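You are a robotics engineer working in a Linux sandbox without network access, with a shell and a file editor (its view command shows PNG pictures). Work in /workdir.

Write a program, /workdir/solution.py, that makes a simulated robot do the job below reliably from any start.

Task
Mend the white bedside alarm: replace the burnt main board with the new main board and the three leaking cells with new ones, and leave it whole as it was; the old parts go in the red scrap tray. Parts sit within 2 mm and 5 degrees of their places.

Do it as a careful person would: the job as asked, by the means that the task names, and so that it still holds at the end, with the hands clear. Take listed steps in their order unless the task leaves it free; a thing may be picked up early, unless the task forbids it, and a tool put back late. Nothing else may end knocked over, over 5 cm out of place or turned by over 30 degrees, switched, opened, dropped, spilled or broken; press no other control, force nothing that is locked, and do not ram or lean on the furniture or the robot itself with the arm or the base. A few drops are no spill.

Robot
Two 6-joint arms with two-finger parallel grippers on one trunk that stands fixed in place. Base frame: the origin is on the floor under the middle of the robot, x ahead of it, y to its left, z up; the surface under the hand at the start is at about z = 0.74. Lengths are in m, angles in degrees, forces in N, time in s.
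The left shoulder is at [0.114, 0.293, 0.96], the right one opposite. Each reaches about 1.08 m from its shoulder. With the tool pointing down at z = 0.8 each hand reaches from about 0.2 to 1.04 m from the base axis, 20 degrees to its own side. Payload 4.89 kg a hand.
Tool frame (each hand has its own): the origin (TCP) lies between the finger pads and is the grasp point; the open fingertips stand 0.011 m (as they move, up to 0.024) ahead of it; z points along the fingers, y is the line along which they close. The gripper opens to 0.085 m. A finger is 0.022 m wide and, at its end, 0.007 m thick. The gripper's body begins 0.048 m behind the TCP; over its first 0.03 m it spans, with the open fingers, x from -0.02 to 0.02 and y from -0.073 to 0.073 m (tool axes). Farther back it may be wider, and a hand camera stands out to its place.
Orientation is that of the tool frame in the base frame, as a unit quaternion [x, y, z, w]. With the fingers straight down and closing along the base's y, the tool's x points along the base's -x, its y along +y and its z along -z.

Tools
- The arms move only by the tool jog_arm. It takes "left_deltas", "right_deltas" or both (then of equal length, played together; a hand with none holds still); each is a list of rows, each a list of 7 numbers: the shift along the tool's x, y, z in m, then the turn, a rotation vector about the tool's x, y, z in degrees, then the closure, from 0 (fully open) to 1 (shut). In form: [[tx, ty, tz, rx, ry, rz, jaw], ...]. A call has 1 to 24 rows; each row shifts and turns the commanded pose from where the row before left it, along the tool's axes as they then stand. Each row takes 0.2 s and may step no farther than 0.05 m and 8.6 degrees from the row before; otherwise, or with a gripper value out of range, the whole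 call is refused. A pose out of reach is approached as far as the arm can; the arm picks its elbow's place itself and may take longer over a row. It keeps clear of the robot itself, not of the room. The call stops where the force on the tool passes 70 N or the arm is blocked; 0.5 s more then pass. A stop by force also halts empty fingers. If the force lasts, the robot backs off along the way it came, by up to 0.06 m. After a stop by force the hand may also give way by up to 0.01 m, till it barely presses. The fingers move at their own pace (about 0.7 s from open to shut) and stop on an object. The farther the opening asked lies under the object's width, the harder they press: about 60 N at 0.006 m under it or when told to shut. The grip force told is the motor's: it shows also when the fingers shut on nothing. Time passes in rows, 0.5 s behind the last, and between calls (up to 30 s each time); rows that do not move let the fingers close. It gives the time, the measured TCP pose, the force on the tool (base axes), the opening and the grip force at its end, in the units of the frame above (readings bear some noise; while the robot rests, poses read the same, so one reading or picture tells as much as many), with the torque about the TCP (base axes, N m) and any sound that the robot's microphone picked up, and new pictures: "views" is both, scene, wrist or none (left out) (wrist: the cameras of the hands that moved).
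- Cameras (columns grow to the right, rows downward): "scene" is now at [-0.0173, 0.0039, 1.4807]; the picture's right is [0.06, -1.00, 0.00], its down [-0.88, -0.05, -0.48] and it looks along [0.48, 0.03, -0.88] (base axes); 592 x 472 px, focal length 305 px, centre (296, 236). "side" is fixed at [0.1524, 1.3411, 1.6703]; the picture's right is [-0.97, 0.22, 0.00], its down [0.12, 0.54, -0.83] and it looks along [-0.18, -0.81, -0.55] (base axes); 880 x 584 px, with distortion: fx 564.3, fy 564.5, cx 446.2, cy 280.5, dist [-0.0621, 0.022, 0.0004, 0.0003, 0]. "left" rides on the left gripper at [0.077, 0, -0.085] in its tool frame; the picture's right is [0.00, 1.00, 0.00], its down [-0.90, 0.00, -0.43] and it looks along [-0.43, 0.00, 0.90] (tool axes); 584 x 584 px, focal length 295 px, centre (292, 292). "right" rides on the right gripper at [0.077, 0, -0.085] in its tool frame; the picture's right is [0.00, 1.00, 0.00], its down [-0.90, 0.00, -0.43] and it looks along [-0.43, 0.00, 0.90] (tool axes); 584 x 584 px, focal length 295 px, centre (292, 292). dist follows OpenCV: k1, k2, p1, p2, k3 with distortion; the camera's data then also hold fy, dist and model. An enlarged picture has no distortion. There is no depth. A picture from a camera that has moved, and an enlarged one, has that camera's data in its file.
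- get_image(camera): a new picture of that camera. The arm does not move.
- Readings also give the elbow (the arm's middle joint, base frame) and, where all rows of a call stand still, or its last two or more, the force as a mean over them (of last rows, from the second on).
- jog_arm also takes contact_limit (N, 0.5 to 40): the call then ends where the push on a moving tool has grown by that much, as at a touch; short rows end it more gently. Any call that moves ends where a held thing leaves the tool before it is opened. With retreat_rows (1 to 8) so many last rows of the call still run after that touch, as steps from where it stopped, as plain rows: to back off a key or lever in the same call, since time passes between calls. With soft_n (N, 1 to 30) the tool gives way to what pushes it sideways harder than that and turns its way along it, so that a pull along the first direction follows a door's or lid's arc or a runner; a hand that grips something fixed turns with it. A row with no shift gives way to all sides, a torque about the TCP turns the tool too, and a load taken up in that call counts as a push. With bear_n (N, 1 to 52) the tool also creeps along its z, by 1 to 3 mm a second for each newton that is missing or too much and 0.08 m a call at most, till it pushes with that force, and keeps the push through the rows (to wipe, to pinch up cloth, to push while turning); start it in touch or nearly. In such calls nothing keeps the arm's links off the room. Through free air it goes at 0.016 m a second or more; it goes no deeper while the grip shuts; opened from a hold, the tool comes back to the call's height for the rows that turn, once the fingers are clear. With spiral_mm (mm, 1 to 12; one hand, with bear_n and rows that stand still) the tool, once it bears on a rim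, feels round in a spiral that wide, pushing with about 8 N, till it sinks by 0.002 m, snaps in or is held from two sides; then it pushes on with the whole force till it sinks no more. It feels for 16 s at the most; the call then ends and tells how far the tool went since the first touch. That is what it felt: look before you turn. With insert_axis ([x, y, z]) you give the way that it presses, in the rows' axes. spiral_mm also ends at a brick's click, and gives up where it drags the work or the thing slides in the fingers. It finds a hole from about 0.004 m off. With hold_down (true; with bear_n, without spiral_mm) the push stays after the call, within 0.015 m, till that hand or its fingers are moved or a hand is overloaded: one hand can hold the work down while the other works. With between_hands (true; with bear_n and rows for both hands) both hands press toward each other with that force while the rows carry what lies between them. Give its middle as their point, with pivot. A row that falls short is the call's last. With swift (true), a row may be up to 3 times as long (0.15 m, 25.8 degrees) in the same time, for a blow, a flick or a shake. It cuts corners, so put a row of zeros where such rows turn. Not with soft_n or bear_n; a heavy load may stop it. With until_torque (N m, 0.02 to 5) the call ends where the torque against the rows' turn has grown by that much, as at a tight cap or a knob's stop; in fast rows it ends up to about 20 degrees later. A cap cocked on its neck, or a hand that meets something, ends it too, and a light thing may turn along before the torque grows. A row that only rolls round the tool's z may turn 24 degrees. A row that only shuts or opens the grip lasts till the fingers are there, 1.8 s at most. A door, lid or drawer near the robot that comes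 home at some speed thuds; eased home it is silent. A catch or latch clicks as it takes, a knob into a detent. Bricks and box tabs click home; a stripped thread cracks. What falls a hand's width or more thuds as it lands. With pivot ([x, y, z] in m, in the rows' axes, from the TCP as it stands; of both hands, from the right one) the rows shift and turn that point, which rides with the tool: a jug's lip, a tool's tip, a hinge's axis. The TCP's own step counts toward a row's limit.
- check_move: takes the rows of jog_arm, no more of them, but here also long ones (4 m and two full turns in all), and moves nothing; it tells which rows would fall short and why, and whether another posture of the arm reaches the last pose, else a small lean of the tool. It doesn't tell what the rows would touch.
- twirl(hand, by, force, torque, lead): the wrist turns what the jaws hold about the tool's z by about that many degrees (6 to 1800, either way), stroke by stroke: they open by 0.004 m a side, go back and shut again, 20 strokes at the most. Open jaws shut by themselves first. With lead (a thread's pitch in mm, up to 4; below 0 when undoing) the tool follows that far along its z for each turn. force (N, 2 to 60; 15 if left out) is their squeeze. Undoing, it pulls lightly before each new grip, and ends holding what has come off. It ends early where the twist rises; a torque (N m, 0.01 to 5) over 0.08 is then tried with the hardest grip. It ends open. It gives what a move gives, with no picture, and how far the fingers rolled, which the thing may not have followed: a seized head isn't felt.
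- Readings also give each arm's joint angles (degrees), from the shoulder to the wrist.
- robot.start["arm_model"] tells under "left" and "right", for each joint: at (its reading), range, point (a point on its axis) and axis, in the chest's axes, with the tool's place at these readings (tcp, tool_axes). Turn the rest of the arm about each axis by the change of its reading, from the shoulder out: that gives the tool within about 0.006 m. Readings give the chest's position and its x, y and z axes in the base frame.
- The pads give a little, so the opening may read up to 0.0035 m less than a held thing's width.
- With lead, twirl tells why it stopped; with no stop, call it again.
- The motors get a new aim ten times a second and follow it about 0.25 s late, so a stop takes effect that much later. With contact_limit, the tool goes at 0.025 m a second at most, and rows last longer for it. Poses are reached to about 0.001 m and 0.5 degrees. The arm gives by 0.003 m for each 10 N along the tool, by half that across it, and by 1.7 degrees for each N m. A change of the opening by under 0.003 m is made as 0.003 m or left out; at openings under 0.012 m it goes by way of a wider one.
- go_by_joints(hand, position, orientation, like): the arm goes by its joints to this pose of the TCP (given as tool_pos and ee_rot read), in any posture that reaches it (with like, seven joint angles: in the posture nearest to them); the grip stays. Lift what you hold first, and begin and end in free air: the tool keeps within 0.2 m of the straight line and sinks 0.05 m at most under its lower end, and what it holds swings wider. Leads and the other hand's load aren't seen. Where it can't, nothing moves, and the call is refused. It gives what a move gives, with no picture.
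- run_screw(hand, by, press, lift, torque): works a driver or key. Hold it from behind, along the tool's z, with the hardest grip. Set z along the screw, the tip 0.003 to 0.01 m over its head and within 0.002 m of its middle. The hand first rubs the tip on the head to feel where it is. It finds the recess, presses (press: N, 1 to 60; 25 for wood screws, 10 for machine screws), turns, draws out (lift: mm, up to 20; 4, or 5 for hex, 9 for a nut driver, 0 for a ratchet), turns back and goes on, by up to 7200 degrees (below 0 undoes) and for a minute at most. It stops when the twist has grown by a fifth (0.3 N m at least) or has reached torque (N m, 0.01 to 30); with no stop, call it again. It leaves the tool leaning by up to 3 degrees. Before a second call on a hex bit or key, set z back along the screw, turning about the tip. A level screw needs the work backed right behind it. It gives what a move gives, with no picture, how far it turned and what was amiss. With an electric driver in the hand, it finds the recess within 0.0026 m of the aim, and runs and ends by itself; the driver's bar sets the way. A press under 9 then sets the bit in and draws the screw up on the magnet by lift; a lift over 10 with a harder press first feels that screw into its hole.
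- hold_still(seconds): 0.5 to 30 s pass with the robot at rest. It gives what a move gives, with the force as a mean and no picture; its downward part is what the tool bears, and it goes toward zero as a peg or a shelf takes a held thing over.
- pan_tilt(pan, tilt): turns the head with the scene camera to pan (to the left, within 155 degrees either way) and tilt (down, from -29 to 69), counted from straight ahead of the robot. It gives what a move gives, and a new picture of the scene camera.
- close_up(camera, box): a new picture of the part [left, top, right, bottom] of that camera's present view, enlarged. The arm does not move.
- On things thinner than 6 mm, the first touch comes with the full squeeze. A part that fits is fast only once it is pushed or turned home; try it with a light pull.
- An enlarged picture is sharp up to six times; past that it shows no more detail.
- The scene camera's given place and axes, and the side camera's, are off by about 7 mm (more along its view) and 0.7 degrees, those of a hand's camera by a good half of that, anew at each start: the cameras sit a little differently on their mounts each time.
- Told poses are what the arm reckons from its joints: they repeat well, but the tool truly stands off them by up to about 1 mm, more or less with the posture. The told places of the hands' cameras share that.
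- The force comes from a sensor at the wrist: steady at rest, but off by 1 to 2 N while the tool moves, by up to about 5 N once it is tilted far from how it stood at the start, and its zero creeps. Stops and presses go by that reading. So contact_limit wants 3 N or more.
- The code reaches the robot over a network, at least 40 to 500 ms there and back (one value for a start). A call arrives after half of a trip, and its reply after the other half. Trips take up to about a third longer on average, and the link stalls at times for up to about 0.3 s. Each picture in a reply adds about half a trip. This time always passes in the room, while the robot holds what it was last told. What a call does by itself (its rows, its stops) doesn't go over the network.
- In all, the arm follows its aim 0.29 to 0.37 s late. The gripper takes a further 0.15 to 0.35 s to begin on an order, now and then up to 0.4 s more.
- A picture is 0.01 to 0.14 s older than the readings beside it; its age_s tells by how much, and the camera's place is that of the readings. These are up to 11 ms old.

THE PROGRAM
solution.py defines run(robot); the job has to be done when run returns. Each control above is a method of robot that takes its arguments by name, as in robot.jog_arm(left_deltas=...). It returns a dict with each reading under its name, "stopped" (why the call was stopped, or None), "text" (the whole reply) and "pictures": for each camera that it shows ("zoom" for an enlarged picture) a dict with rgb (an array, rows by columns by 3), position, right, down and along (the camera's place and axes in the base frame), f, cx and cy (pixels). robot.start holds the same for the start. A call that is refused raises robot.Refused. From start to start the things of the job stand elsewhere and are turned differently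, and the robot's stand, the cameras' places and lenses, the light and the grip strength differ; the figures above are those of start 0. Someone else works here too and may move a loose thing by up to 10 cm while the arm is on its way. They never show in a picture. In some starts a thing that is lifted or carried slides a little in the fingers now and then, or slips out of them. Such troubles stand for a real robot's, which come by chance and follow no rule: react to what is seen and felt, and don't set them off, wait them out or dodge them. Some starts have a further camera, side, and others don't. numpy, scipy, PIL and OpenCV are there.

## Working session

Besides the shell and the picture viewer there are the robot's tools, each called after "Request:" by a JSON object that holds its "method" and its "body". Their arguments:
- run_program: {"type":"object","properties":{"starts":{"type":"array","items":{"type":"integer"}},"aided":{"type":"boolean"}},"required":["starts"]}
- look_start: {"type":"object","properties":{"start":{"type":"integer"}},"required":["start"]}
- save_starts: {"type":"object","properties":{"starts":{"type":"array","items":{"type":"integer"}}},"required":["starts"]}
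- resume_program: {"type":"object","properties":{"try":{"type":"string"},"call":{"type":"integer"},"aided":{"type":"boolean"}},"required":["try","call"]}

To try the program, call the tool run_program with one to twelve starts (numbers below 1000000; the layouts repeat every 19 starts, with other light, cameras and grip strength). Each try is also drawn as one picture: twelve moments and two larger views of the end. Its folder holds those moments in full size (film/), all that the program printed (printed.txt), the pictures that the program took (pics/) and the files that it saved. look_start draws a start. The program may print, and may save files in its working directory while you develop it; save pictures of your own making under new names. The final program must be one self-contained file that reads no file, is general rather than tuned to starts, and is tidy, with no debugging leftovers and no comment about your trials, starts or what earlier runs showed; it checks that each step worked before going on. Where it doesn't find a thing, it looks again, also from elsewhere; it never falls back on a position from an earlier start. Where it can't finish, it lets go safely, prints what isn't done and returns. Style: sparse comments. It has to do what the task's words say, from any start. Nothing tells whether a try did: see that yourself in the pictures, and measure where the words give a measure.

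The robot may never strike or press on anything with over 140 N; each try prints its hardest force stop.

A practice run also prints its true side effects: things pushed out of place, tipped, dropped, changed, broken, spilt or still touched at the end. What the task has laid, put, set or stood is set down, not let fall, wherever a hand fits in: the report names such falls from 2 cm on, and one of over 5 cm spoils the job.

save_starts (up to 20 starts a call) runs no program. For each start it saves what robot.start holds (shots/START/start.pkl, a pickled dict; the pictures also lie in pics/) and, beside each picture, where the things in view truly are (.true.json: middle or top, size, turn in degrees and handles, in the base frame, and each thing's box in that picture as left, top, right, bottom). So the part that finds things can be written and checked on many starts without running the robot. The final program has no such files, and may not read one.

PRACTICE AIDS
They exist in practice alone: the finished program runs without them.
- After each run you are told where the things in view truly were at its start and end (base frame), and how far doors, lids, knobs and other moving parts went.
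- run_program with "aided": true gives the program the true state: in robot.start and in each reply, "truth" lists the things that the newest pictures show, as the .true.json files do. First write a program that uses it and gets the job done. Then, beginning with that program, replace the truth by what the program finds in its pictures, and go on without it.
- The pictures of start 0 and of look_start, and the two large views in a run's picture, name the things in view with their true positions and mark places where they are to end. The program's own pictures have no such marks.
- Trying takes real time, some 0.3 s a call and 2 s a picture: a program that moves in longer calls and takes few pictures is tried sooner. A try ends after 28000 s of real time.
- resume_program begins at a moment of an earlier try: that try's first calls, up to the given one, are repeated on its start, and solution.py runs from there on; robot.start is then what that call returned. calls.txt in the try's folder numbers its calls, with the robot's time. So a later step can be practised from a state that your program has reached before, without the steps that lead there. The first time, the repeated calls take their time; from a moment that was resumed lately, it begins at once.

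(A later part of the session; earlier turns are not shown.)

Request:
{"method": "run_program", "body": {"starts": [141,142,143,144,145,146,147,148,149,150,151,152]}}

```text
start 141: the program ran to its end; ended at 650 s after 350 calls; force stops 0; side effects: none; picture: runs/055_start141/film.png
truly, at the start (base frame, m): clock front case middle [0.414, 0.115, 0.759], turned -67.0 degrees; new main board middle [0.39, -0.067, 0.764], turned -90.0 degrees; clock back shell middle [0.412, 0.114, 0.775], turned -67.0 degrees; new cell middle [0.525, 0.053, 0.756], turned -104.0 degrees; new cell middle [0.529, -0.018, 0.756], turned -97.0 degrees; new cell middle [0.365, -0.29, 0.745], turned -80.0 degrees; battery bay lid middle [0.418, 0.101, 0.785], turned -67.0 degrees; red scrap tray top [0.54, -0.132, 0.755], turned -90.0 degrees; scrap tray middle [0.54, -0.132, 0.764], turned -90.0 degrees; leaflet middle [0.796, -0.017, 0.873], turned -106.0 degrees; project board middle [0.465, 0.073, 0.75], turned -90.0 degrees; teal t-shirt middle [0.643, 0.587, 0.776], its own corners (two of the hem, then the upper outer ends) [[0.588, 0.542, 0.741], [0.626, 0.658, 0.741], [0.567, 0.587, 0.744], [0.668, 0.507, 0.741]], the middle of its top edge [0.603, 0.507, 0.762], 14% lying open
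truly, at the end (base frame, m): clock front case middle [0.421, 0.122, 0.759], turned -67.0 degrees; new main board middle [0.411, 0.141, 0.767], turned -66.0 degrees; clock back shell middle [0.42, 0.121, 0.775], turned -67.0 degrees; new cell middle [0.435, 0.086, 0.784], turned -66.0 degrees; new cell middle [0.425, 0.108, 0.784], turned -67.0 degrees; new cell middle [0.416, 0.13, 0.785], turned -67.0 degrees; battery bay lid middle [0.425, 0.108, 0.785], turned -67.0 degrees; burnt main board middle [0.54, -0.177, 0.76], turned -1.0 degrees; leaking cell middle [0.517, -0.143, 0.76], turned -64.0 degrees; leaking cell middle [0.541, -0.103, 0.76], turned 90.0 degrees; leaking cell middle [0.538, -0.077, 0.76], turned 90.0 degrees; red scrap tray top [0.54, -0.132, 0.755], turned -90.0 degrees; banana plug middle [0.424, 0.698, 0.746], turned -180.0 degrees; banana plug middle [0.386, 0.698, 0.746], turned -180.0 degrees; banana plug middle [0.466, 0.698, 0.746], turned -180.0 degrees; banana plug middle [0.344, 0.698, 0.746], turned -180.0 degrees
The clock is mended.

start 142: the program ran to its end; ended at 679 s after 360 calls; force stops 0; side effects: none; picture: runs/055_start142/film.png
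truly, at the start (base frame, m): clock front case middle [0.376, 0.032, 0.759], turned -111.0 degrees; new main board middle [0.341, -0.132, 0.764], turned -91.0 degrees; clock back shell middle [0.374, 0.033, 0.775], turned -111.0 degrees; new cell middle [0.266, -0.219, 0.756], turned 25.0 degrees; new cell middle [0.249, -0.114, 0.753], turned 97.0 degrees; new cell middle [0.309, -0.294, 0.756], turned 20.0 degrees; battery bay lid middle [0.369, 0.02, 0.785], turned -111.0 degrees; red scrap tray top [0.49, -0.199, 0.755], turned -91.0 degrees; scrap tray middle [0.49, -0.199, 0.764], turned -91.0 degrees; leaflet middle [0.807, 0.135, 0.873], turned -71.0 degrees; teal t-shirt middle [0.594, 0.537, 0.776], its own corners (two of the hem, then the upper outer ends) [[0.539, 0.492, 0.741], [0.576, 0.608, 0.741], [0.517, 0.537, 0.744], [0.618, 0.457, 0.741]], the middle of its top edge [0.553, 0.457, 0.762], 14% lying open; project board middle [0.419, 0.007, 0.75], turned -91.0 degrees
truly, at the end (base frame, m): clock front case middle [0.384, 0.034, 0.759], turned -111.0 degrees; new main board middle [0.39, 0.055, 0.767], turned -111.0 degrees; clock back shell middle [0.382, 0.035, 0.775], turned -112.0 degrees; new cell middle [0.377, 0.022, 0.784], turned -112.0 degrees; new cell middle [0.368, -0.001, 0.785], turned -112.0 degrees; new cell middle [0.386, 0.044, 0.784], turned -111.0 degrees; battery bay lid middle [0.377, 0.022, 0.785], turned -112.0 degrees; burnt main board middle [0.488, -0.246, 0.76], turned 179.0 degrees; leaking cell middle [0.491, -0.191, 0.76], turned -93.0 degrees; leaking cell middle [0.492, -0.167, 0.76], turned -91.0 degrees; leaking cell middle [0.493, -0.144, 0.76], turned -92.0 degrees; red scrap tray top [0.49, -0.199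, 0.755], turned -91.0 degrees; banana plug middle [0.416, 0.648, 0.746], turned 180.0 degrees; banana plug middle [0.454, 0.648, 0.746], turned 180.0 degrees; banana plug middle [0.374, 0.648, 0.746], turned 180.0 degrees; banana plug middle [0.336, 0.648, 0.746], turned -180.0 degrees
The clock is mended.

start 143: the program ran to its end; ended at 768 s after 365 calls; force stops 0; side effects: none; picture: runs/055_start143/film.png
truly, at the start (base frame, m): clock front case middle [0.503, 0.149, 0.759], turned -122.0 degrees; new main board middle [0.501, 0.022, 0.764], turned -90.0 degrees; clock back shell middle [0.501, 0.15, 0.775], turned -122.0 degrees; new cell middle [0.377, -0.075, 0.745], turned -9.0 degrees; new cell middle [0.456, -0.023, 0.756], turned 179.0 degrees; new cell middle [0.464, -0.141, 0.756], turned 175.0 degrees; battery bay lid middle [0.494, 0.138, 0.785], turned -122.0 degrees; red scrap tray top [0.651, -0.043, 0.755], turned -90.0 degrees; scrap tray middle [0.651, -0.043, 0.764], turned -90.0 degrees; project board middle [0.577, 0.162, 0.75], turned -90.0 degrees; teal t-shirt middle [0.744, 0.687, 0.776], its own corners (two of the hem, then the upper outer ends) [[0.689, 0.642, 0.741], [0.726, 0.758, 0.741], [0.667, 0.687, 0.744], [0.768, 0.607, 0.741]], the middle of its top edge [0.703, 0.607, 0.762], 14% lying open
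truly, at the end (base frame, m): clock front case middle [0.517, 0.152, 0.759], turned -122.0 degrees; new main board middle [0.527, 0.172, 0.767], turned -122.0 degrees; clock back shell middle [0.515, 0.153, 0.775], turned -122.0 degrees; new cell middle [0.508, 0.141, 0.784], turned -122.0 degrees; new cell middle [0.52, 0.162, 0.784], turned -122.0 degrees; new cell middle [0.495, 0.121, 0.784], turned -122.0 degrees; battery bay lid middle [0.508, 0.141, 0.785], turned -122.0 degrees; burnt main board middle [0.653, -0.09, 0.76], turned -180.0 degrees; leaking cell middle [0.651, -0.037, 0.76], turned -90.0 degrees; leaking cell middle [0.651, -0.013, 0.76], turned -90.0 degrees; leaking cell middle [0.651, 0.014, 0.76], turned -90.0 degrees; red scrap tray top [0.651, -0.043, 0.755], turned -90.0 degrees; jack plug middle [0.406, -0.453, 0.746], turned 0.0 degrees; jack plug middle [0.444, -0.453, 0.746], turned 0.0 degrees; banana plug middle [0.486, -0.452, 0.746], turned 0.0 degrees; banana plug middle [0.524, -0.452, 0.746], turned 0.0 degrees
The clock is mended.

start 144: the program ran to its end; ended at 695 s after 379 calls; force stops 0; side effects: none; picture: runs/055_start144/film.png
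truly, at the start (base frame, m): clock front case middle [0.525, 0.193, 0.759], turned -109.0 degrees; new main board middle [0.39, -0.017, 0.764], turned -90.0 degrees; clock back shell middle [0.524, 0.193, 0.775], turned -109.0 degrees; new cell middle [0.322, -0.051, 0.756], turned 103.0 degrees; new cell middle [0.535, 0.047, 0.756], turned -150.0 degrees; new cell middle [0.431, -0.206, 0.745], turned 84.0 degrees; battery bay lid middle [0.519, 0.18, 0.785], turned -109.0 degrees; red scrap tray top [0.54, -0.082, 0.755], turned -90.0 degrees; scrap tray middle [0.54, -0.082, 0.764], turned -90.0 degrees; teal t-shirt middle [0.644, 0.637, 0.776], its own corners (two of the hem, then the upper outer ends) [[0.589, 0.592, 0.741], [0.626, 0.708, 0.741], [0.567, 0.637, 0.744], [0.668, 0.557, 0.741]], the middle of its top edge [0.603, 0.557, 0.762], 14% lying open; project board middle [0.465, 0.123, 0.75], turned -90.0 degrees; leaflet middle [0.842, 0.069, 0.873], turned -107.0 degrees; banana plug middle [0.504, 0.748, 0.746], turned 180.0 degrees; banana plug middle [0.466, 0.748, 0.746], turned 180.0 degrees
truly, at the end (base frame, m): clock front case middle [0.53, 0.198, 0.759], turned -109.0 degrees; new main board middle [0.535, 0.22, 0.767], turned -108.0 degrees; clock back shell middle [0.528, 0.199, 0.775], turned -109.0 degrees; new cell middle [0.532, 0.208, 0.785], turned -108.0 degrees; new cell middle [0.524, 0.186, 0.785], turned -108.0 degrees; new cell middle [0.516, 0.163, 0.784], turned -109.0 degrees; battery bay lid middle [0.524, 0.185, 0.785], turned -109.0 degrees; burnt main board middle [0.541, -0.037, 0.76], turned -180.0 degrees; leaking cell middle [0.54, -0.087, 0.76], turned -91.0 degrees; leaking cell middle [0.541, -0.111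, 0.76], turned -91.0 degrees; leaking cell middle [0.541, -0.14, 0.76], turned -92.0 degrees; red scrap tray top [0.54, -0.082, 0.755], turned -90.0 degrees; banana plug middle [0.424, 0.748, 0.746], turned 180.0 degrees; banana plug middle [0.386, 0.748, 0.746], turned -180.0 degrees; banana plug middle [0.424, -0.502, 0.746], turned 0.0 degrees; banana plug middle [0.466, 0.748, 0.746], turned 180.0 degrees
The clock is mended.

start 145: the program ran to its end; ended at 802 s after 452 calls; force stops 0; side effects: none; picture: runs/055_start145/film.png
truly, at the start (base frame, m): clock front case middle [0.387, 0.168, 0.759], turned -134.0 degrees; new main board middle [0.344, -0.054, 0.764], turned -91.0 degrees; clock back shell middle [0.386, 0.169, 0.775], turned -134.0 degrees; new cell middle [0.268, -0.058, 0.756], turned -54.0 degrees; new cell middle [0.248, -0.226, 0.753], turned 87.0 degrees; new cell middle [0.315, -0.243, 0.753], turned 16.0 degrees; battery bay lid middle [0.376, 0.159, 0.785], turned -134.0 degrees; red scrap tray top [0.496, -0.045, 0.755], turned 139.0 degrees; teal t-shirt middle [0.594, 0.587, 0.776], its own corners (two of the hem, then the upper outer ends) [[0.539, 0.542, 0.741], [0.576, 0.658, 0.741], [0.517, 0.587, 0.744], [0.618, 0.507, 0.741]], the middle of its top edge [0.553, 0.507, 0.762], 14% lying open; leaflet middle [0.745, 0.201, 0.873], turned -89.0 degrees; scrap tray middle [0.496, -0.045, 0.764], turned 139.0 degrees; project board middle [0.422, 0.084, 0.75], turned -91.0 degrees; banana plug middle [0.454, 0.698, 0.746], turned 180.0 degrees; banana plug middle [0.416, 0.698, 0.746], turned 180.0 degrees; banana plug middle [0.374, 0.698, 0.746], turned 180.0 degrees
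truly, at the end (base frame, m): clock front case middle [0.394, 0.177, 0.759], turned -133.0 degrees; new main board middle [0.408, 0.194, 0.767], turned -133.0 degrees; clock back shell middle [0.393, 0.178, 0.775], turned -133.0 degrees; new cell middle [0.383, 0.168, 0.785], turned -133.0 degrees; new cell middle [0.367, 0.15, 0.784], turned -133.0 degrees; new cell middle [0.399, 0.186, 0.784], turned -132.0 degrees; battery bay lid middle [0.383, 0.168, 0.785], turned -133.0 degrees; burnt main board middle [0.46, -0.013, 0.76], turned -130.0 degrees; leaking cell middle [0.499, -0.046, 0.76], turned -40.0 degrees; leaking cell middle [0.518, -0.063, 0.76], turned -40.0 degrees; leaking cell middle [0.538, -0.079, 0.76], turned -40.0 degrees; red scrap tray top [0.496, -0.044, 0.755], turned 139.0 degrees; teal t-shirt middle [0.594, 0.587, 0.776], its own corners (two of the hem, then the upper outer ends) [[0.539, 0.542, 0.741], [0.576, 0.658, 0.741], [0.517, 0.587, 0.744], [0.618, 0.507, 0.741]], the middle of its top edge [0.553, 0.507, 0.762], 14% lying open; banana plug middle [0.416, 0.698, 0.746], turned 180.0 degrees; banana plug middle [0.454, 0.698, 0.746], turned 180.0 degrees; banana plug middle [0.374, 0.698, 0.746], turned 180.0 degrees
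The clock is mended.

start 146: the program ran to its end; ended at 665 s after 351 calls; force stops 0; side effects: none; picture: runs/055_start146/film.png
truly, at the start (base frame, m): clock front case middle [0.529, 0.151, 0.759], turned -68.0 degrees; new main board middle [0.372, -0.087, 0.764], turned -88.0 degrees; clock back shell middle [0.527, 0.15, 0.775], turned -68.0 degrees; new cell middle [0.329, -0.164, 0.756], turned 30.0 degrees; new cell middle [0.437, 0.023, 0.756], turned -163.0 degrees; new cell middle [0.318, -0.246, 0.756], turned 134.0 degrees; battery bay lid middle [0.532, 0.137, 0.785], turned -68.0 degrees; red scrap tray top [0.524, -0.148, 0.755], turned -88.0 degrees; scrap tray middle [0.524, -0.148, 0.764], turned -88.0 degrees; teal t-shirt middle [0.594, 0.587, 0.776], its own corners (two of the hem, then the upper outer ends) [[0.539, 0.542, 0.741], [0.576, 0.658, 0.741], [0.517, 0.587, 0.744], [0.618, 0.507, 0.741]], the middle of its top edge [0.553, 0.507, 0.762], 14% lying open; project board middle [0.443, 0.055, 0.75], turned -88.0 degrees; banana plug middle [0.454, 0.698, 0.746], turned 180.0 degrees; leaflet middle [0.779, 0.107, 0.873], turned -96.0 degrees; banana plug middle [0.416, 0.698, 0.746], turned 180.0 degrees; banana plug middle [0.374, 0.698, 0.746], turned 180.0 degrees; banana plug middle [0.336, 0.698, 0.746], turned -180.0 degrees
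truly, at the end (base frame, m): clock front case middle [0.535, 0.156, 0.759], turned -69.0 degrees; new main board middle [0.525, 0.175, 0.767], turned -68.0 degrees; clock back shell middle [0.534, 0.155, 0.775], turned -69.0 degrees; new cell middle [0.547, 0.12, 0.785], turned -68.0 degrees; new cell middle [0.53, 0.164, 0.784], turned -69.0 degrees; new cell middle [0.539, 0.142, 0.784], turned 112.0 degrees; battery bay lid middle [0.539, 0.142, 0.785], turned -69.0 degrees; burnt main board middle [0.527, -0.194, 0.76], turned 1.0 degrees; leaking cell middle [0.525, -0.148, 0.76], turned 92.0 degrees; leaking cell middle [0.523, -0.116, 0.76], turned 92.0 degrees; leaking cell middle [0.523, -0.091, 0.76], turned 91.0 degrees; red scrap tray top [0.524, -0.148, 0.755], turned -88.0 degrees; teal t-shirt middle [0.594, 0.587, 0.776], its own corners (two of the hem, then the upper outer ends) [[0.539, 0.542, 0.741], [0.576, 0.658, 0.741], [0.517, 0.587, 0.744], [0.618, 0.507, 0.741]], the middle of its top edge [0.553, 0.507, 0.762], 14% lying open; banana plug middle [0.416, 0.698, 0.746], turned 180.0 degrees; banana plug middle [0.454, 0.698, 0.746], turned 180.0 degrees; banana plug middle [0.374, 0.698, 0.746], turned 180.0 degrees
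The clock is mended.

start 147: the program ran to its end; ended at 675 s after 358 calls; force stops 0; side effects: none; picture: runs/055_start147/film.png
truly, at the start (base frame, m): clock front case middle [0.449, 0.279, 0.759], turned -98.0 degrees; new main board middle [0.34, 0.033, 0.764], turned -90.0 degrees; clock back shell middle [0.447, 0.28, 0.775], turned -98.0 degrees; new cell middle [0.391, 0.09, 0.756], turned 151.0 degrees; new cell middle [0.247, -0.057, 0.753], turned 69.0 degrees; new cell middle [0.444, -0.191, 0.745], turned 143.0 degrees; battery bay lid middle [0.445, 0.266, 0.785], turned -98.0 degrees; red scrap tray top [0.49, -0.032, 0.755], turned -90.0 degrees; scrap tray middle [0.49, -0.032, 0.764], turned -90.0 degrees; teal t-shirt middle [0.594, 0.687, 0.776], its own corners (two of the hem, then the upper outer ends) [[0.539, 0.642, 0.741], [0.576, 0.758, 0.741], [0.517, 0.687, 0.744], [0.618, 0.607, 0.741]], the middle of its top edge [0.553, 0.607, 0.762], 14% lying open; leaflet middle [0.803, 0.169, 0.873], turned -83.0 degrees; project board middle [0.415, 0.173, 0.75], turned -90.0 degrees; banana plug middle [0.416, 0.798, 0.746], turned 180.0 degrees; banana plug middle [0.454, 0.798, 0.746], turned 180.0 degrees; banana plug middle [0.374, 0.798, 0.746], turned 180.0 degrees; banana plug middle [0.336, 0.798, 0.746], turned -180.0 degrees
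truly, at the end (base frame, m): clock front case middle [0.448, 0.283, 0.759], turned -96.0 degrees; new main board middle [0.449, 0.305, 0.767], turned -96.0 degrees; clock back shell middle [0.447, 0.284, 0.775], turned -96.0 degrees; new cell middle [0.445, 0.27, 0.784], turned -96.0 degrees; new cell middle [0.443, 0.246, 0.785], turned -97.0 degrees; new cell middle [0.448, 0.294, 0.784], turned -96.0 degrees; battery bay lid middle [0.445, 0.27, 0.785], turned -96.0 degrees; burnt main board middle [0.492, -0.078, 0.76], turned -179.0 degrees; leaking cell middle [0.491, -0.022, 0.76], turned -90.0 degrees; leaking cell middle [0.491, -0.001, 0.76], turned -90.0 degrees; leaking cell middle [0.491, 0.024, 0.76], turned -91.0 degrees; red scrap tray top [0.49, -0.032, 0.755], turned -90.0 degrees; banana plug middle [0.416, -0.452, 0.746], turned 0.0 degrees; banana plug middle [0.454, -0.452, 0.746], turned 0.0 degrees; banana plug middle [0.374, -0.452, 0.746], turned 0.0 degrees; banana plug middle [0.336, -0.452, 0.746], turned 0.0 degrees
The clock is mended.

start 148: the program ran to its end; ended at 620 s after 361 calls; force stops 0; side effects: none; picture: runs/055_start148/film.png
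truly, at the start (base frame, m): clock front case middle [0.656, 0.208, 0.759], turned -105.0 degrees; new main board middle [0.49, -0.017, 0.764], turned -90.0 degrees; clock back shell middle [0.654, 0.209, 0.775], turned -105.0 degrees; new cell middle [0.543, 0.009, 0.756], turned 35.0 degrees; new cell middle [0.433, 0.029, 0.756], turned -57.0 degrees; new cell middle [0.571, -0.245, 0.745], turned 138.0 degrees; battery bay lid middle [0.65, 0.195, 0.785], turned -105.0 degrees; red scrap tray top [0.64, -0.082, 0.755], turned -90.0 degrees; scrap tray middle [0.64, -0.082, 0.764], turned -90.0 degrees; project board middle [0.565, 0.123, 0.75], turned -90.0 degrees; teal t-shirt middle [0.744, 0.637, 0.776], its own corners (two of the hem, then the upper outer ends) [[0.689, 0.592, 0.741], [0.726, 0.708, 0.741], [0.667, 0.637, 0.744], [0.768, 0.557, 0.741]], the middle of its top edge [0.703, 0.557, 0.762], 14% lying open; banana plug middle [0.566, 0.748, 0.746], turned 180.0 degrees; banana plug middle [0.604, 0.748, 0.746], turned 180.0 degrees; banana plug middle [0.524, 0.748, 0.746], turned 180.0 degrees; banana plug middle [0.486, 0.748, 0.746], turned -180.0 degrees; banana plug middle [0.444, 0.748, 0.746], turned 180.0 degrees
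truly, at the end (base frame, m): clock front case middle [0.665, 0.212, 0.759], turned -105.0 degrees; new main board middle [0.668, 0.234, 0.767], turned -105.0 degrees; clock back shell middle [0.663, 0.212, 0.775], turned -104.0 degrees; new cell middle [0.653, 0.176, 0.784], turned -104.0 degrees; new cell middle [0.659, 0.199, 0.784], turned -104.0 degrees; new cell middle [0.665, 0.222, 0.784], turned -104.0 degrees; battery bay lid middle [0.659, 0.199, 0.785], turned -104.0 degrees; burnt main board middle [0.641, -0.129, 0.76], turned -180.0 degrees; leaking cell middle [0.641, -0.079, 0.76], turned -89.0 degrees; leaking cell middle [0.641, -0.051, 0.76], turned -89.0 degrees; leaking cell middle [0.64, -0.026, 0.76], turned -89.0 degrees; red scrap tray top [0.64, -0.082, 0.755], turned -90.0 degrees; jack plug middle [0.406, -0.503, 0.746], turned 0.0 degrees; banana plug middle [0.406, 0.748, 0.746], turned -180.0 degrees; jack plug middle [0.444, -0.503, 0.746], turned 0.0 degrees; banana plug middle [0.444, 0.748, 0.746], turned 180.0 degrees
The clock is mended.

start 149: the program ran to its end; ended at 744 s after 375 calls; force stops 0; side effects: none; picture: runs/055_start149/film.png
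truly, at the start (base frame, m): clock front case middle [0.429, 0.196, 0.759], turned -60.0 degrees; new main board middle [0.39, 0.033, 0.764], turned -90.0 degrees; clock back shell middle [0.427, 0.195, 0.775], turned -60.0 degrees; new cell middle [0.3, -0.118, 0.754], turned 81.0 degrees; new cell middle [0.334, -0.053, 0.756], turned -164.0 degrees; new cell middle [0.41, -0.147, 0.756], turned -140.0 degrees; battery bay lid middle [0.434, 0.183, 0.785], turned -60.0 degrees; red scrap tray top [0.54, -0.032, 0.755], turned -90.0 degrees; scrap tray middle [0.54, -0.032, 0.764], turned -90.0 degrees; teal t-shirt middle [0.644, 0.687, 0.776], its own corners (two of the hem, then the upper outer ends) [[0.589, 0.642, 0.741], [0.626, 0.758, 0.741], [0.567, 0.687, 0.744], [0.668, 0.607, 0.741]], the middle of its top edge [0.603, 0.607, 0.762], 14% lying open; project board middle [0.465, 0.173, 0.75], turned -90.0 degrees; leaflet middle [0.848, 0.131, 0.873], turned -76.0 degrees; banana plug middle [0.504, 0.798, 0.746], turned 180.0 degrees; banana plug middle [0.466, 0.798, 0.746], turned 180.0 degrees; banana plug middle [0.424, 0.798, 0.746], turned 180.0 degrees
truly, at the end (base frame, m): clock front case middle [0.436, 0.199, 0.759], turned -58.0 degrees; new main board middle [0.423, 0.217, 0.767], turned -58.0 degrees; clock back shell middle [0.435, 0.198, 0.775], turned -58.0 degrees; new cell middle [0.429, 0.207, 0.784], turned -58.0 degrees; new cell middle [0.442, 0.186, 0.785], turned -58.0 degrees; new cell middle [0.455, 0.166, 0.784], turned -58.0 degrees; battery bay lid middle [0.442, 0.186, 0.785], turned -58.0 degrees; burnt main board middle [0.543, -0.079, 0.76], turned 0.0 degrees; leaking cell middle [0.54, -0.028, 0.76], turned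 90.0 degrees; leaking cell middle [0.54, -0.002, 0.76], turned 90.0 degrees; leaking cell middle [0.542, 0.023, 0.76], turned 89.0 degrees; red scrap tray top [0.54, -0.032, 0.755], turned -90.0 degrees; banana plug middle [0.424, -0.452, 0.746], turned 0.0 degrees; banana plug middle [0.386, -0.452, 0.746], turned 0.0 degrees; banana plug middle [0.466, -0.452, 0.746], turned 0.0 degrees; jack plug middle [0.344, -0.453, 0.746], turned 0.0 degrees
The clock is mended.

start 150: the program ran to its end; ended at 658 s after 344 calls; force stops 0; side effects: none; picture: runs/055_start150/film.png
truly, at the start (base frame, m): clock front case middle [0.542, 0.171, 0.759], turned -104.0 degrees; new main board middle [0.39, 0.033, 0.764], turned -90.0 degrees; clock back shell middle [0.54, 0.171, 0.775], turned -104.0 degrees; new cell middle [0.316, -0.019, 0.756], turned -151.0 degrees; new cell middle [0.384, 0.142, 0.756], turned -133.0 degrees; new cell middle [0.41, -0.221, 0.745], turned -113.0 degrees; battery bay lid middle [0.537, 0.158, 0.785], turned -104.0 degrees; red scrap tray top [0.54, -0.032, 0.755], turned -90.0 degrees; scrap tray middle [0.54, -0.032, 0.764], turned -90.0 degrees; leaflet middle [0.816, 0.06, 0.873], turned -82.0 degrees; teal t-shirt middle [0.643, 0.687, 0.776], its own corners (two of the hem, then the upper outer ends) [[0.588, 0.642, 0.741], [0.626, 0.758, 0.741], [0.567, 0.687, 0.744], [0.668, 0.607, 0.741]], the middle of its top edge [0.603, 0.607, 0.762], 14% lying open; project board middle [0.465, 0.173, 0.75], turned -90.0 degrees
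truly, at the end (base frame, m): clock front case middle [0.548, 0.175, 0.759], turned -104.0 degrees; new main board middle [0.551, 0.197, 0.767], turned -104.0 degrees; clock back shell middle [0.546, 0.175, 0.775], turned -104.0 degrees; new cell middle [0.542, 0.162, 0.784], turned -104.0 degrees; new cell middle [0.548, 0.185, 0.785], turned -104.0 degrees; new cell middle [0.536, 0.138, 0.784], turned -104.0 degrees; battery bay lid middle [0.542, 0.162, 0.785], turned -104.0 degrees; burnt main board middle [0.541, -0.08, 0.76], turned -179.0 degrees; leaking cell middle [0.517, -0.043, 0.76], turned -89.0 degrees; leaking cell middle [0.54, 0.001, 0.76], turned -91.0 degrees; leaking cell middle [0.541, 0.027, 0.76], turned -89.0 degrees; red scrap tray top [0.54, -0.032, 0.755], turned -90.0 degrees; banana plug middle [0.424, -0.451, 0.746], turned 0.0 degrees; banana plug middle [0.386, -0.451, 0.746], turned 0.0 degrees; banana plug middle [0.466, -0.451, 0.746], turned 0.0 degrees; jack plug middle [0.344, -0.452, 0.746], turned 0.0 degrees
The clock is mended.

start 151: the program ran to its end; ended at 675 s after 377 calls; force stops 0; side effects: none; picture: runs/055_start151/film.png
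truly, at the start (base frame, m): clock front case middle [0.47, 0.218, 0.759], turned -106.0 degrees; new main board middle [0.477, 0.096, 0.764], turned -93.0 degrees; clock back shell middle [0.469, 0.219, 0.775], turned -106.0 degrees; new cell middle [0.521, 0.008, 0.756], turned 162.0 degrees; new cell middle [0.414, -0.005, 0.756], turned -147.0 degrees; new cell middle [0.394, -0.06, 0.756], turned -149.0 degrees; battery bay lid middle [0.465, 0.205, 0.785], turned -106.0 degrees; red scrap tray top [0.653, 0.124, 0.755], turned -162.0 degrees; project board middle [0.56, 0.232, 0.75], turned -93.0 degrees; scrap tray middle [0.653, 0.124, 0.764], turned -162.0 degrees; teal t-shirt middle [0.694, 0.737, 0.776], its own corners (two of the hem, then the upper outer ends) [[0.639, 0.692, 0.741], [0.676, 0.808, 0.741], [0.617, 0.737, 0.744], [0.718, 0.657, 0.741]], the middle of its top edge [0.653, 0.657, 0.762], 14% lying open; leaflet middle [0.877, 0.097, 0.873], turned -93.0 degrees
truly, at the end (base frame, m): clock front case middle [0.476, 0.219, 0.759], turned -104.0 degrees; new main board middle [0.479, 0.241, 0.767], turned -103.0 degrees; clock back shell middle [0.474, 0.22, 0.775], turned -104.0 degrees; new cell middle [0.471, 0.206, 0.785], turned -105.0 degrees; new cell middle [0.476, 0.23, 0.785], turned -104.0 degrees; new cell middle [0.465, 0.183, 0.784], turned -105.0 degrees; battery bay lid middle [0.471, 0.206, 0.785], turned -104.0 degrees; burnt main board middle [0.608, 0.109, 0.76], turned -72.0 degrees; leaking cell middle [0.655, 0.124, 0.76], turned 19.0 degrees; leaking cell middle [0.681, 0.134, 0.76], turned 19.0 degrees; leaking cell middle [0.706, 0.14, 0.76], turned 18.0 degrees; red scrap tray top [0.654, 0.124, 0.755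], turned -162.0 degrees; jack plug middle [0.394, -0.403, 0.746], turned 0.0 degrees; banana plug middle [0.436, -0.402, 0.746], turned 0.0 degrees; banana plug middle [0.474, -0.402, 0.746], turned 0.0 degrees; jack plug middle [0.356, -0.403, 0.746], turned 0.0 degrees
The clock is mended.

start 152: the program ran to its end; ended at 652 s after 365 calls; force stops 0; side effects: none; picture: runs/055_start152/film.png
truly, at the start (base frame, m): clock front case middle [0.393, 0.173, 0.759], turned -79.0 degrees; new main board middle [0.34, 0.033, 0.764], turned -90.0 degrees; clock back shell middle [0.391, 0.173, 0.775], turned -79.0 degrees; new cell middle [0.391, 0.005, 0.756], turned -144.0 degrees; new cell middle [0.265, -0.076, 0.756], turned 31.0 degrees; new cell middle [0.348, -0.213, 0.745], turned 40.0 degrees; battery bay lid middle [0.394, 0.159, 0.785], turned -79.0 degrees; red scrap tray top [0.49, -0.032, 0.755], turned -90.0 degrees; scrap tray middle [0.49, -0.032, 0.764], turned -90.0 degrees; leaflet middle [0.765, 0.066, 0.873], turned -82.0 degrees; teal t-shirt middle [0.594, 0.687, 0.776], its own corners (two of the hem, then the upper outer ends) [[0.539, 0.642, 0.741], [0.576, 0.758, 0.741], [0.517, 0.687, 0.744], [0.618, 0.607, 0.741]], the middle of its top edge [0.553, 0.607, 0.762], 14% lying open; project board middle [0.415, 0.173, 0.75], turned -90.0 degrees; banana plug middle [0.454, 0.798, 0.746], turned 180.0 degrees; banana plug middle [0.416, 0.798, 0.746], turned 180.0 degrees; banana plug middle [0.374, 0.798, 0.746], turned 180.0 degrees
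truly, at the end (base frame, m): clock front case middle [0.397, 0.179, 0.759], turned -78.0 degrees; new main board middle [0.391, 0.201, 0.767], turned -78.0 degrees; clock back shell middle [0.395, 0.179, 0.775], turned -78.0 degrees; new cell middle [0.393, 0.189, 0.784], turned -78.0 degrees; new cell middle [0.398, 0.165, 0.785], turned -78.0 degrees; new cell middle [0.403, 0.142, 0.784], turned -78.0 degrees; battery bay lid middle [0.398, 0.165, 0.785], turned -79.0 degrees; burnt main board middle [0.492, -0.08, 0.76], turned 0.0 degrees; leaking cell middle [0.489, -0.028, 0.76], turned 91.0 degrees; leaking cell middle [0.49, -0.004, 0.76], turned 90.0 degrees; leaking cell middle [0.489, 0.021, 0.76], turned 90.0 degrees; red scrap tray top [0.49, -0.033, 0.755], turned -90.0 degrees; banana plug middle [0.416, -0.452, 0.746], turned 0.0 degrees; banana plug middle [0.454, -0.452, 0.746], turned 0.0 degrees; banana plug middle [0.374, -0.452, 0.746], turned 0.0 degrees; banana plug middle [0.336, -0.452, 0.746], turned 0.0 degrees
The clock is mended.
```

```bash
cd /workdir; cat dev/bay.py; cd dev && python3 bay.py 055; cat ../runs/055_start146/printed.txt; ls ../runs/055_start146
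```

```text
import sys,glob,cv2,numpy as np
# raw picture with the most cell blue among the last ones of each run (no hook needed)
ims=[]
for d in sorted(glob.glob('/workdir/runs/'+sys.argv[1]+'*'),key=lambda d:int(d.split('start')[-1])):
    fs=sorted(glob.glob(d+'/pics/*_zoom.png'))[-int(sys.argv[2]) if len(sys.argv)>2 else -9:]
    def blue(f):
        a=cv2.imread(f).astype(float)+8; return ((a[...,0]/a[...,1]>1.7)&(a[...,0]>60))
    def score(f):
        m=blue(f).astype(np.uint8); n,_,st,_=cv2.connectedComponentsWithStats(m); return min(3,(st[1:,4]>250).sum())
    f=max(fs[::-1],key=score); im=cv2.imread(f); ys,xs=np.nonzero(blue(f)); cx,cy=int(np.median(xs)),int(np.median(ys)); r=150
    im=cv2.copyMakeBorder(im,r,r,r,r,0)[cy:cy+2*r,cx:cx+2*r]
    im=cv2.resize(np.clip(im*210./np.percentile(im,97),0,255).astype(np.uint8),(260,260),interpolation=cv2.INTER_AREA); cv2.putText(im,d.split('/')[-1],(3,14),0,.5,(0,0,255)); ims.append(im)
while len(ims)%5: ims.append(ims[0]*0)
cv2.imwrite('/workdir/pics/a.png',np.vstack([np.hstack(ims[i:i+5]) for i in range(0,len(ims),5)]))
The clock is mended.
calls.txt
film
film.png
pics
printed.txt
solution.py
```

View /workdir/pics/a.png

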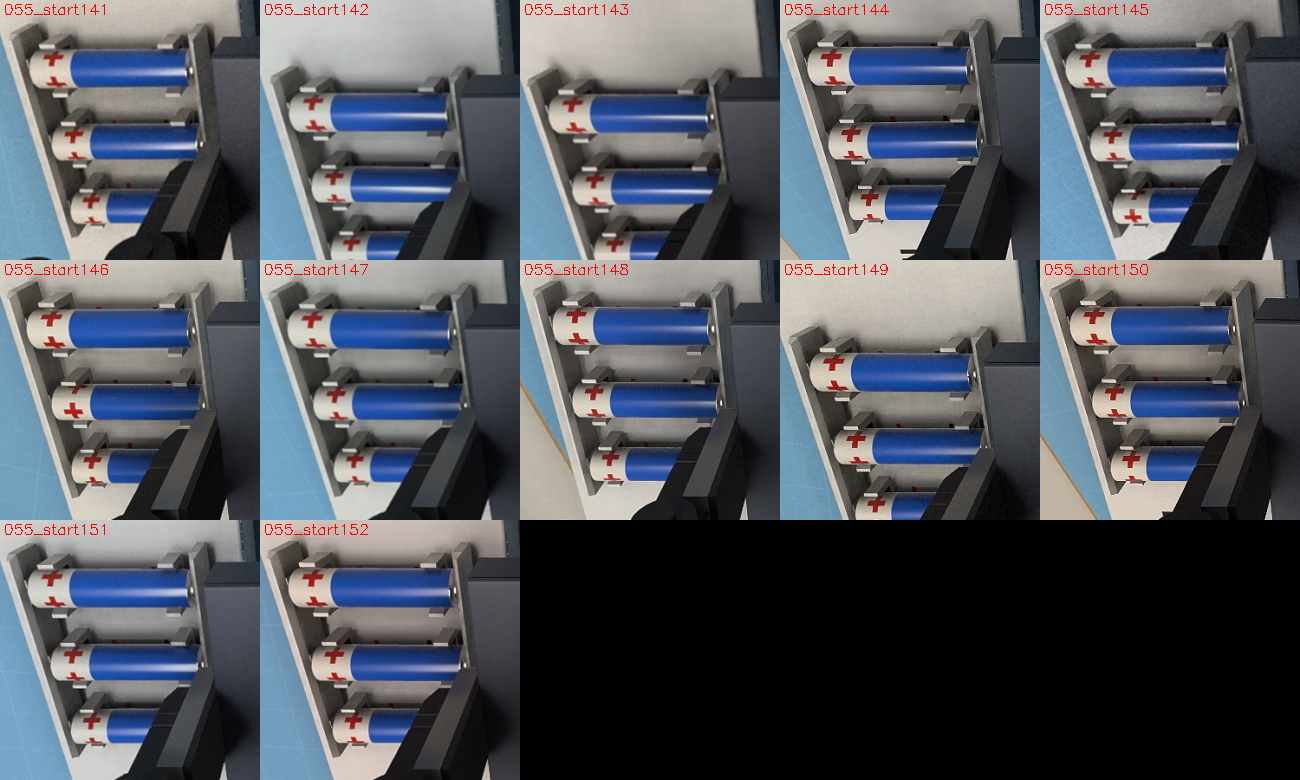

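```bash
cd /workdir && head -20 runs/055_start145/calls.txt | cut -c1-220; for d in runs/055_start*; do echo "$d calls=$(wc -l < $d/calls.txt) hold_still=$(grep -c hold_still $d/calls.txt) left_tool=$(grep -ci 'left the tool' $d/calls.txt) printed=$(cat $d/printed.txt | tr '\n' '|')"; done
```

```text
1 2.6 s jog_arm
2 5.2 s jog_arm
3 6.4 s pan_tilt
4 7.2 s close_up
5 7.4 s close_up
6 7.6 s close_up
7 11.0 s jog_arm
8 11.2 s get_image
9 22.2 s jog_arm
10 22.2 s close_up
11 25.1 s jog_arm
12 26.9 s jog_arm
13 29.4 s jog_arm
14 30.8 s jog_arm
15 32.2 s jog_arm
16 34.0 s jog_arm
17 37.2 s jog_arm
18 37.3 s close_up
19 40.5 s jog_arm
20 40.6 s close_up
runs/055_start141 calls=350 hold_still=0 left_tool=0 printed=The clock is mended.|
runs/055_start142 calls=360 hold_still=0 left_tool=0 printed=The clock is mended.|
runs/055_start143 calls=365 hold_still=0 left_tool=0 printed=The clock is mended.|
runs/055_start144 calls=379 hold_still=0 left_tool=0 printed=The clock is mended.|
runs/055_start145 calls=452 hold_still=0 left_tool=0 printed=The clock is mended.|
runs/055_start146 calls=351 hold_still=0 left_tool=0 printed=The clock is mended.|
runs/055_start147 calls=358 hold_still=0 left_tool=0 printed=The clock is mended.|
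runs/055_start148 calls=361 hold_still=0 left_tool=0 printed=The clock is mended.|
runs/055_start149 calls=375 hold_still=1 left_tool=0 printed=The clock is mended.|
runs/055_start150 calls=344 hold_still=0 left_tool=0 printed=The clock is mended.|
runs/055_start151 calls=377 hold_still=0 left_tool=0 printed=The clock is mended.|
runs/055_start152 calls=365 hold_still=0 left_tool=0 printed=The clock is mended.|
```

View /workdir/runs/055_start145/film.png

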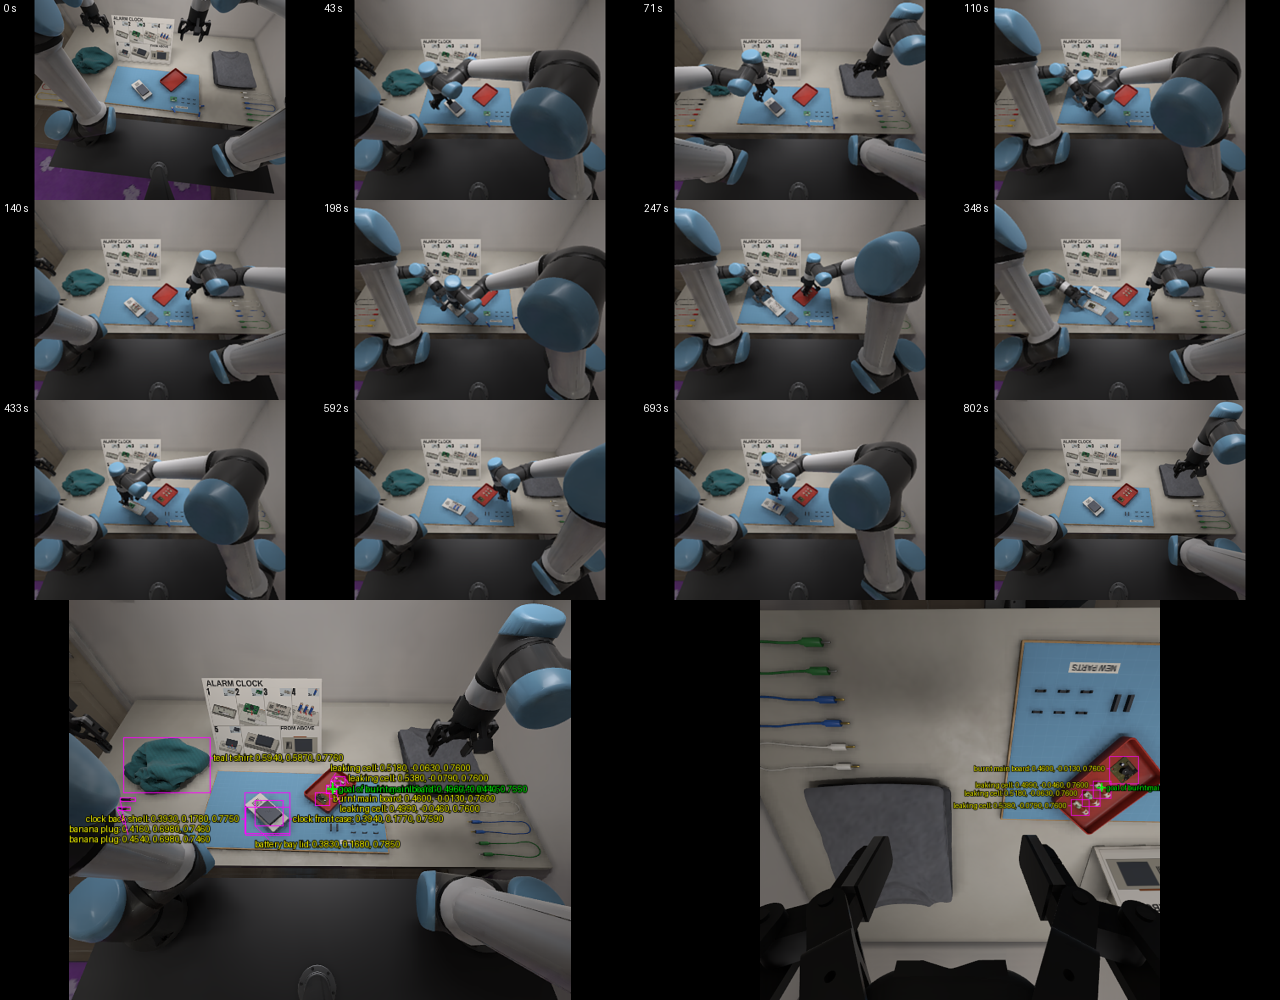

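```bash
cd /workdir && n=$(grep hold_still runs/055_start149/calls.txt | cut -d' ' -f1); sed -n "$((n-14)),$((n+25))p" runs/055_start149/calls.txt | tr '\n' ';'; echo; ls runs/055_start149/pics | grep png | tr '\n' ' '; cat dev/mont.py
```

```text
314 639.8 s jog_arm;315 641.2 s jog_arm;316 642.7 s jog_arm;317 644.4 s jog_arm;318 645.8 s jog_arm;319 647.7 s jog_arm;320 651.5 s jog_arm;321 651.8 s close_up;322 653.8 s jog_arm;323 654.0 s close_up;324 658.4 s jog_arm;325 660.1 s jog_arm;326 661.5 s jog_arm;327 663.2 s jog_arm;328 664.6 s hold_still;329 666.3 s jog_arm;330 667.7 s jog_arm;331 669.4 s jog_arm;332 671.0 s jog_arm;333 671.3 s close_up;334 673.3 s jog_arm;335 673.5 s close_up;336 677.9 s jog_arm;337 679.4 s jog_arm;338 680.8 s jog_arm;339 682.7 s jog_arm;340 685.2 s jog_arm;341 685.4 s close_up;342 687.6 s jog_arm;343 687.9 s close_up;344 689.5 s jog_arm;345 691.4 s jog_arm;346 692.9 s jog_arm;347 694.3 s jog_arm;348 695.8 s jog_arm;349 697.2 s jog_arm;350 698.8 s jog_arm;351 700.2 s jog_arm;352 701.6 s jog_arm;353 703.2 s jog_arm;
000_left.png 000_right.png 000_scene.png 000_side.png 004_scene.png 005_zoom.png 006_zoom.png 007_zoom.png 010_right.png 013_zoom.png 023_zoom.png 026_zoom.png 028_zoom.png 031_zoom.png 035_left.png 038_zoom.png 048_zoom.png 050_zoom.png 053_zoom.png 055_zoom.png 059_zoom.png 062_zoom.png 076_zoom.png 088_zoom.png 108_zoom.png 118_zoom.png 126_zoom.png 136_zoom.png 143_zoom.png 153_zoom.png 163_zoom.png 175_zoom.png 180_zoom.png 203_zoom.png 212_zoom.png 222_zoom.png 234_zoom.png 236_zoom.png 244_zoom.png 246_zoom.png 260_zoom.png 263_zoom.png 269_zoom.png 271_zoom.png 287_zoom.png 289_zoom.png 297_zoom.png 298_zoom.png 308_zoom.png 310_zoom.png 317_zoom.png 318_zoom.png 328_zoom.png 330_zoom.png 345_zoom.png 347_zoom.png 356_zoom.png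 357_zoom.png 367_zoom.png 369_zoom.png 380_zoom.png 382_zoom.png 388_zoom.png 390_zoom.png 405_zoom.png 408_zoom.png 410_zoom.png 422_zoom.png import sys,cv2,glob,numpy as np
def mont(ims,cols=3,size=500,out='/workdir/pics/a.png',labels=None):
    o=[]
    for k,i in enumerate(ims):
        s=size/max(i.shape[:2]); i=cv2.resize(i,None,fx=s,fy=s,interpolation=cv2.INTER_AREA if s<1 else cv2.INTER_CUBIC)
        if i.ndim==2: i=cv2.cvtColor(i,cv2.COLOR_GRAY2BGR)
        if labels: cv2.putText(i,str(labels[k]),(3,14),0,0.5,(0,255,255),1)
        o.append(i)
    H=max(i.shape[0] for i in o); W=max(i.shape[1] for i in o)
    o=[cv2.copyMakeBorder(i,0,H-i.shape[0],0,W-i.shape[1],0) for i in o]
    while len(o)%cols: o.append(o[0]*0)
    cv2.imwrite(out,np.vstack([np.hstack(o[k:k+cols]) for k in range(0,len(o),cols)]))
if __name__=='__main__':
    d=sorted(glob.glob('/workdir/runs/'+sys.argv[1]+'*'))[-1]
    fs=[sorted(glob.glob(f'{d}/pics/{n}*.png'))[0] for n in sys.argv[4:]]
    mont([cv2.imread(f) for f in fs],int(sys.argv[2]),int(sys.argv[3]),labels=[f.split('/')[-1] for f in fs])
```

```bash
cd /workdir && python3 dev/mont.py 055_start149 4 320 356 357 367 369 380 382 388 390 405 408 410 422
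```

```text
(no output)
```

View /workdir/pics/a.png

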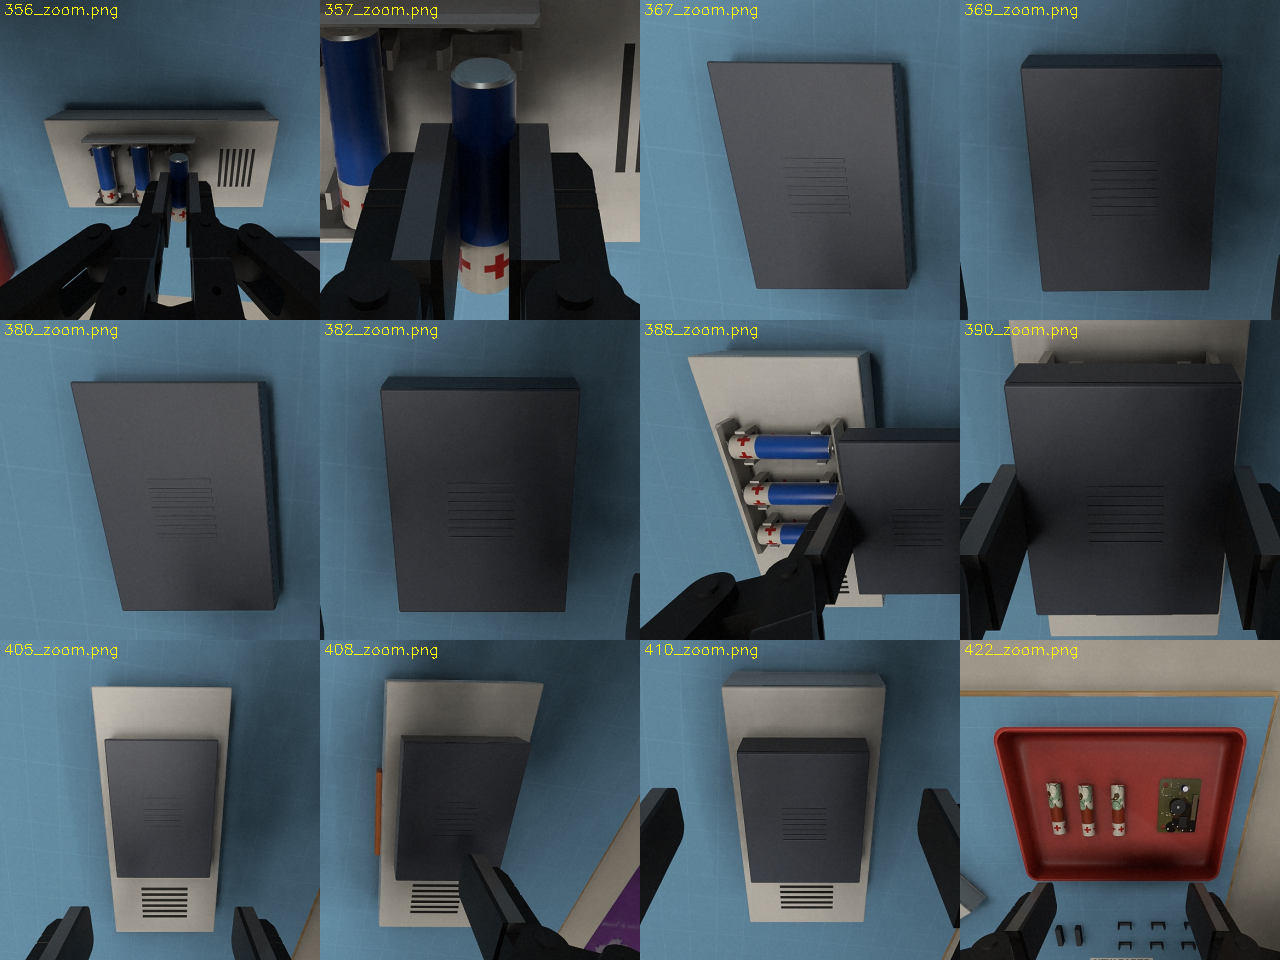

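```bash
cd /workdir; cmp solution.py dev/solution_v10.py && echo same
```

```text
same
```

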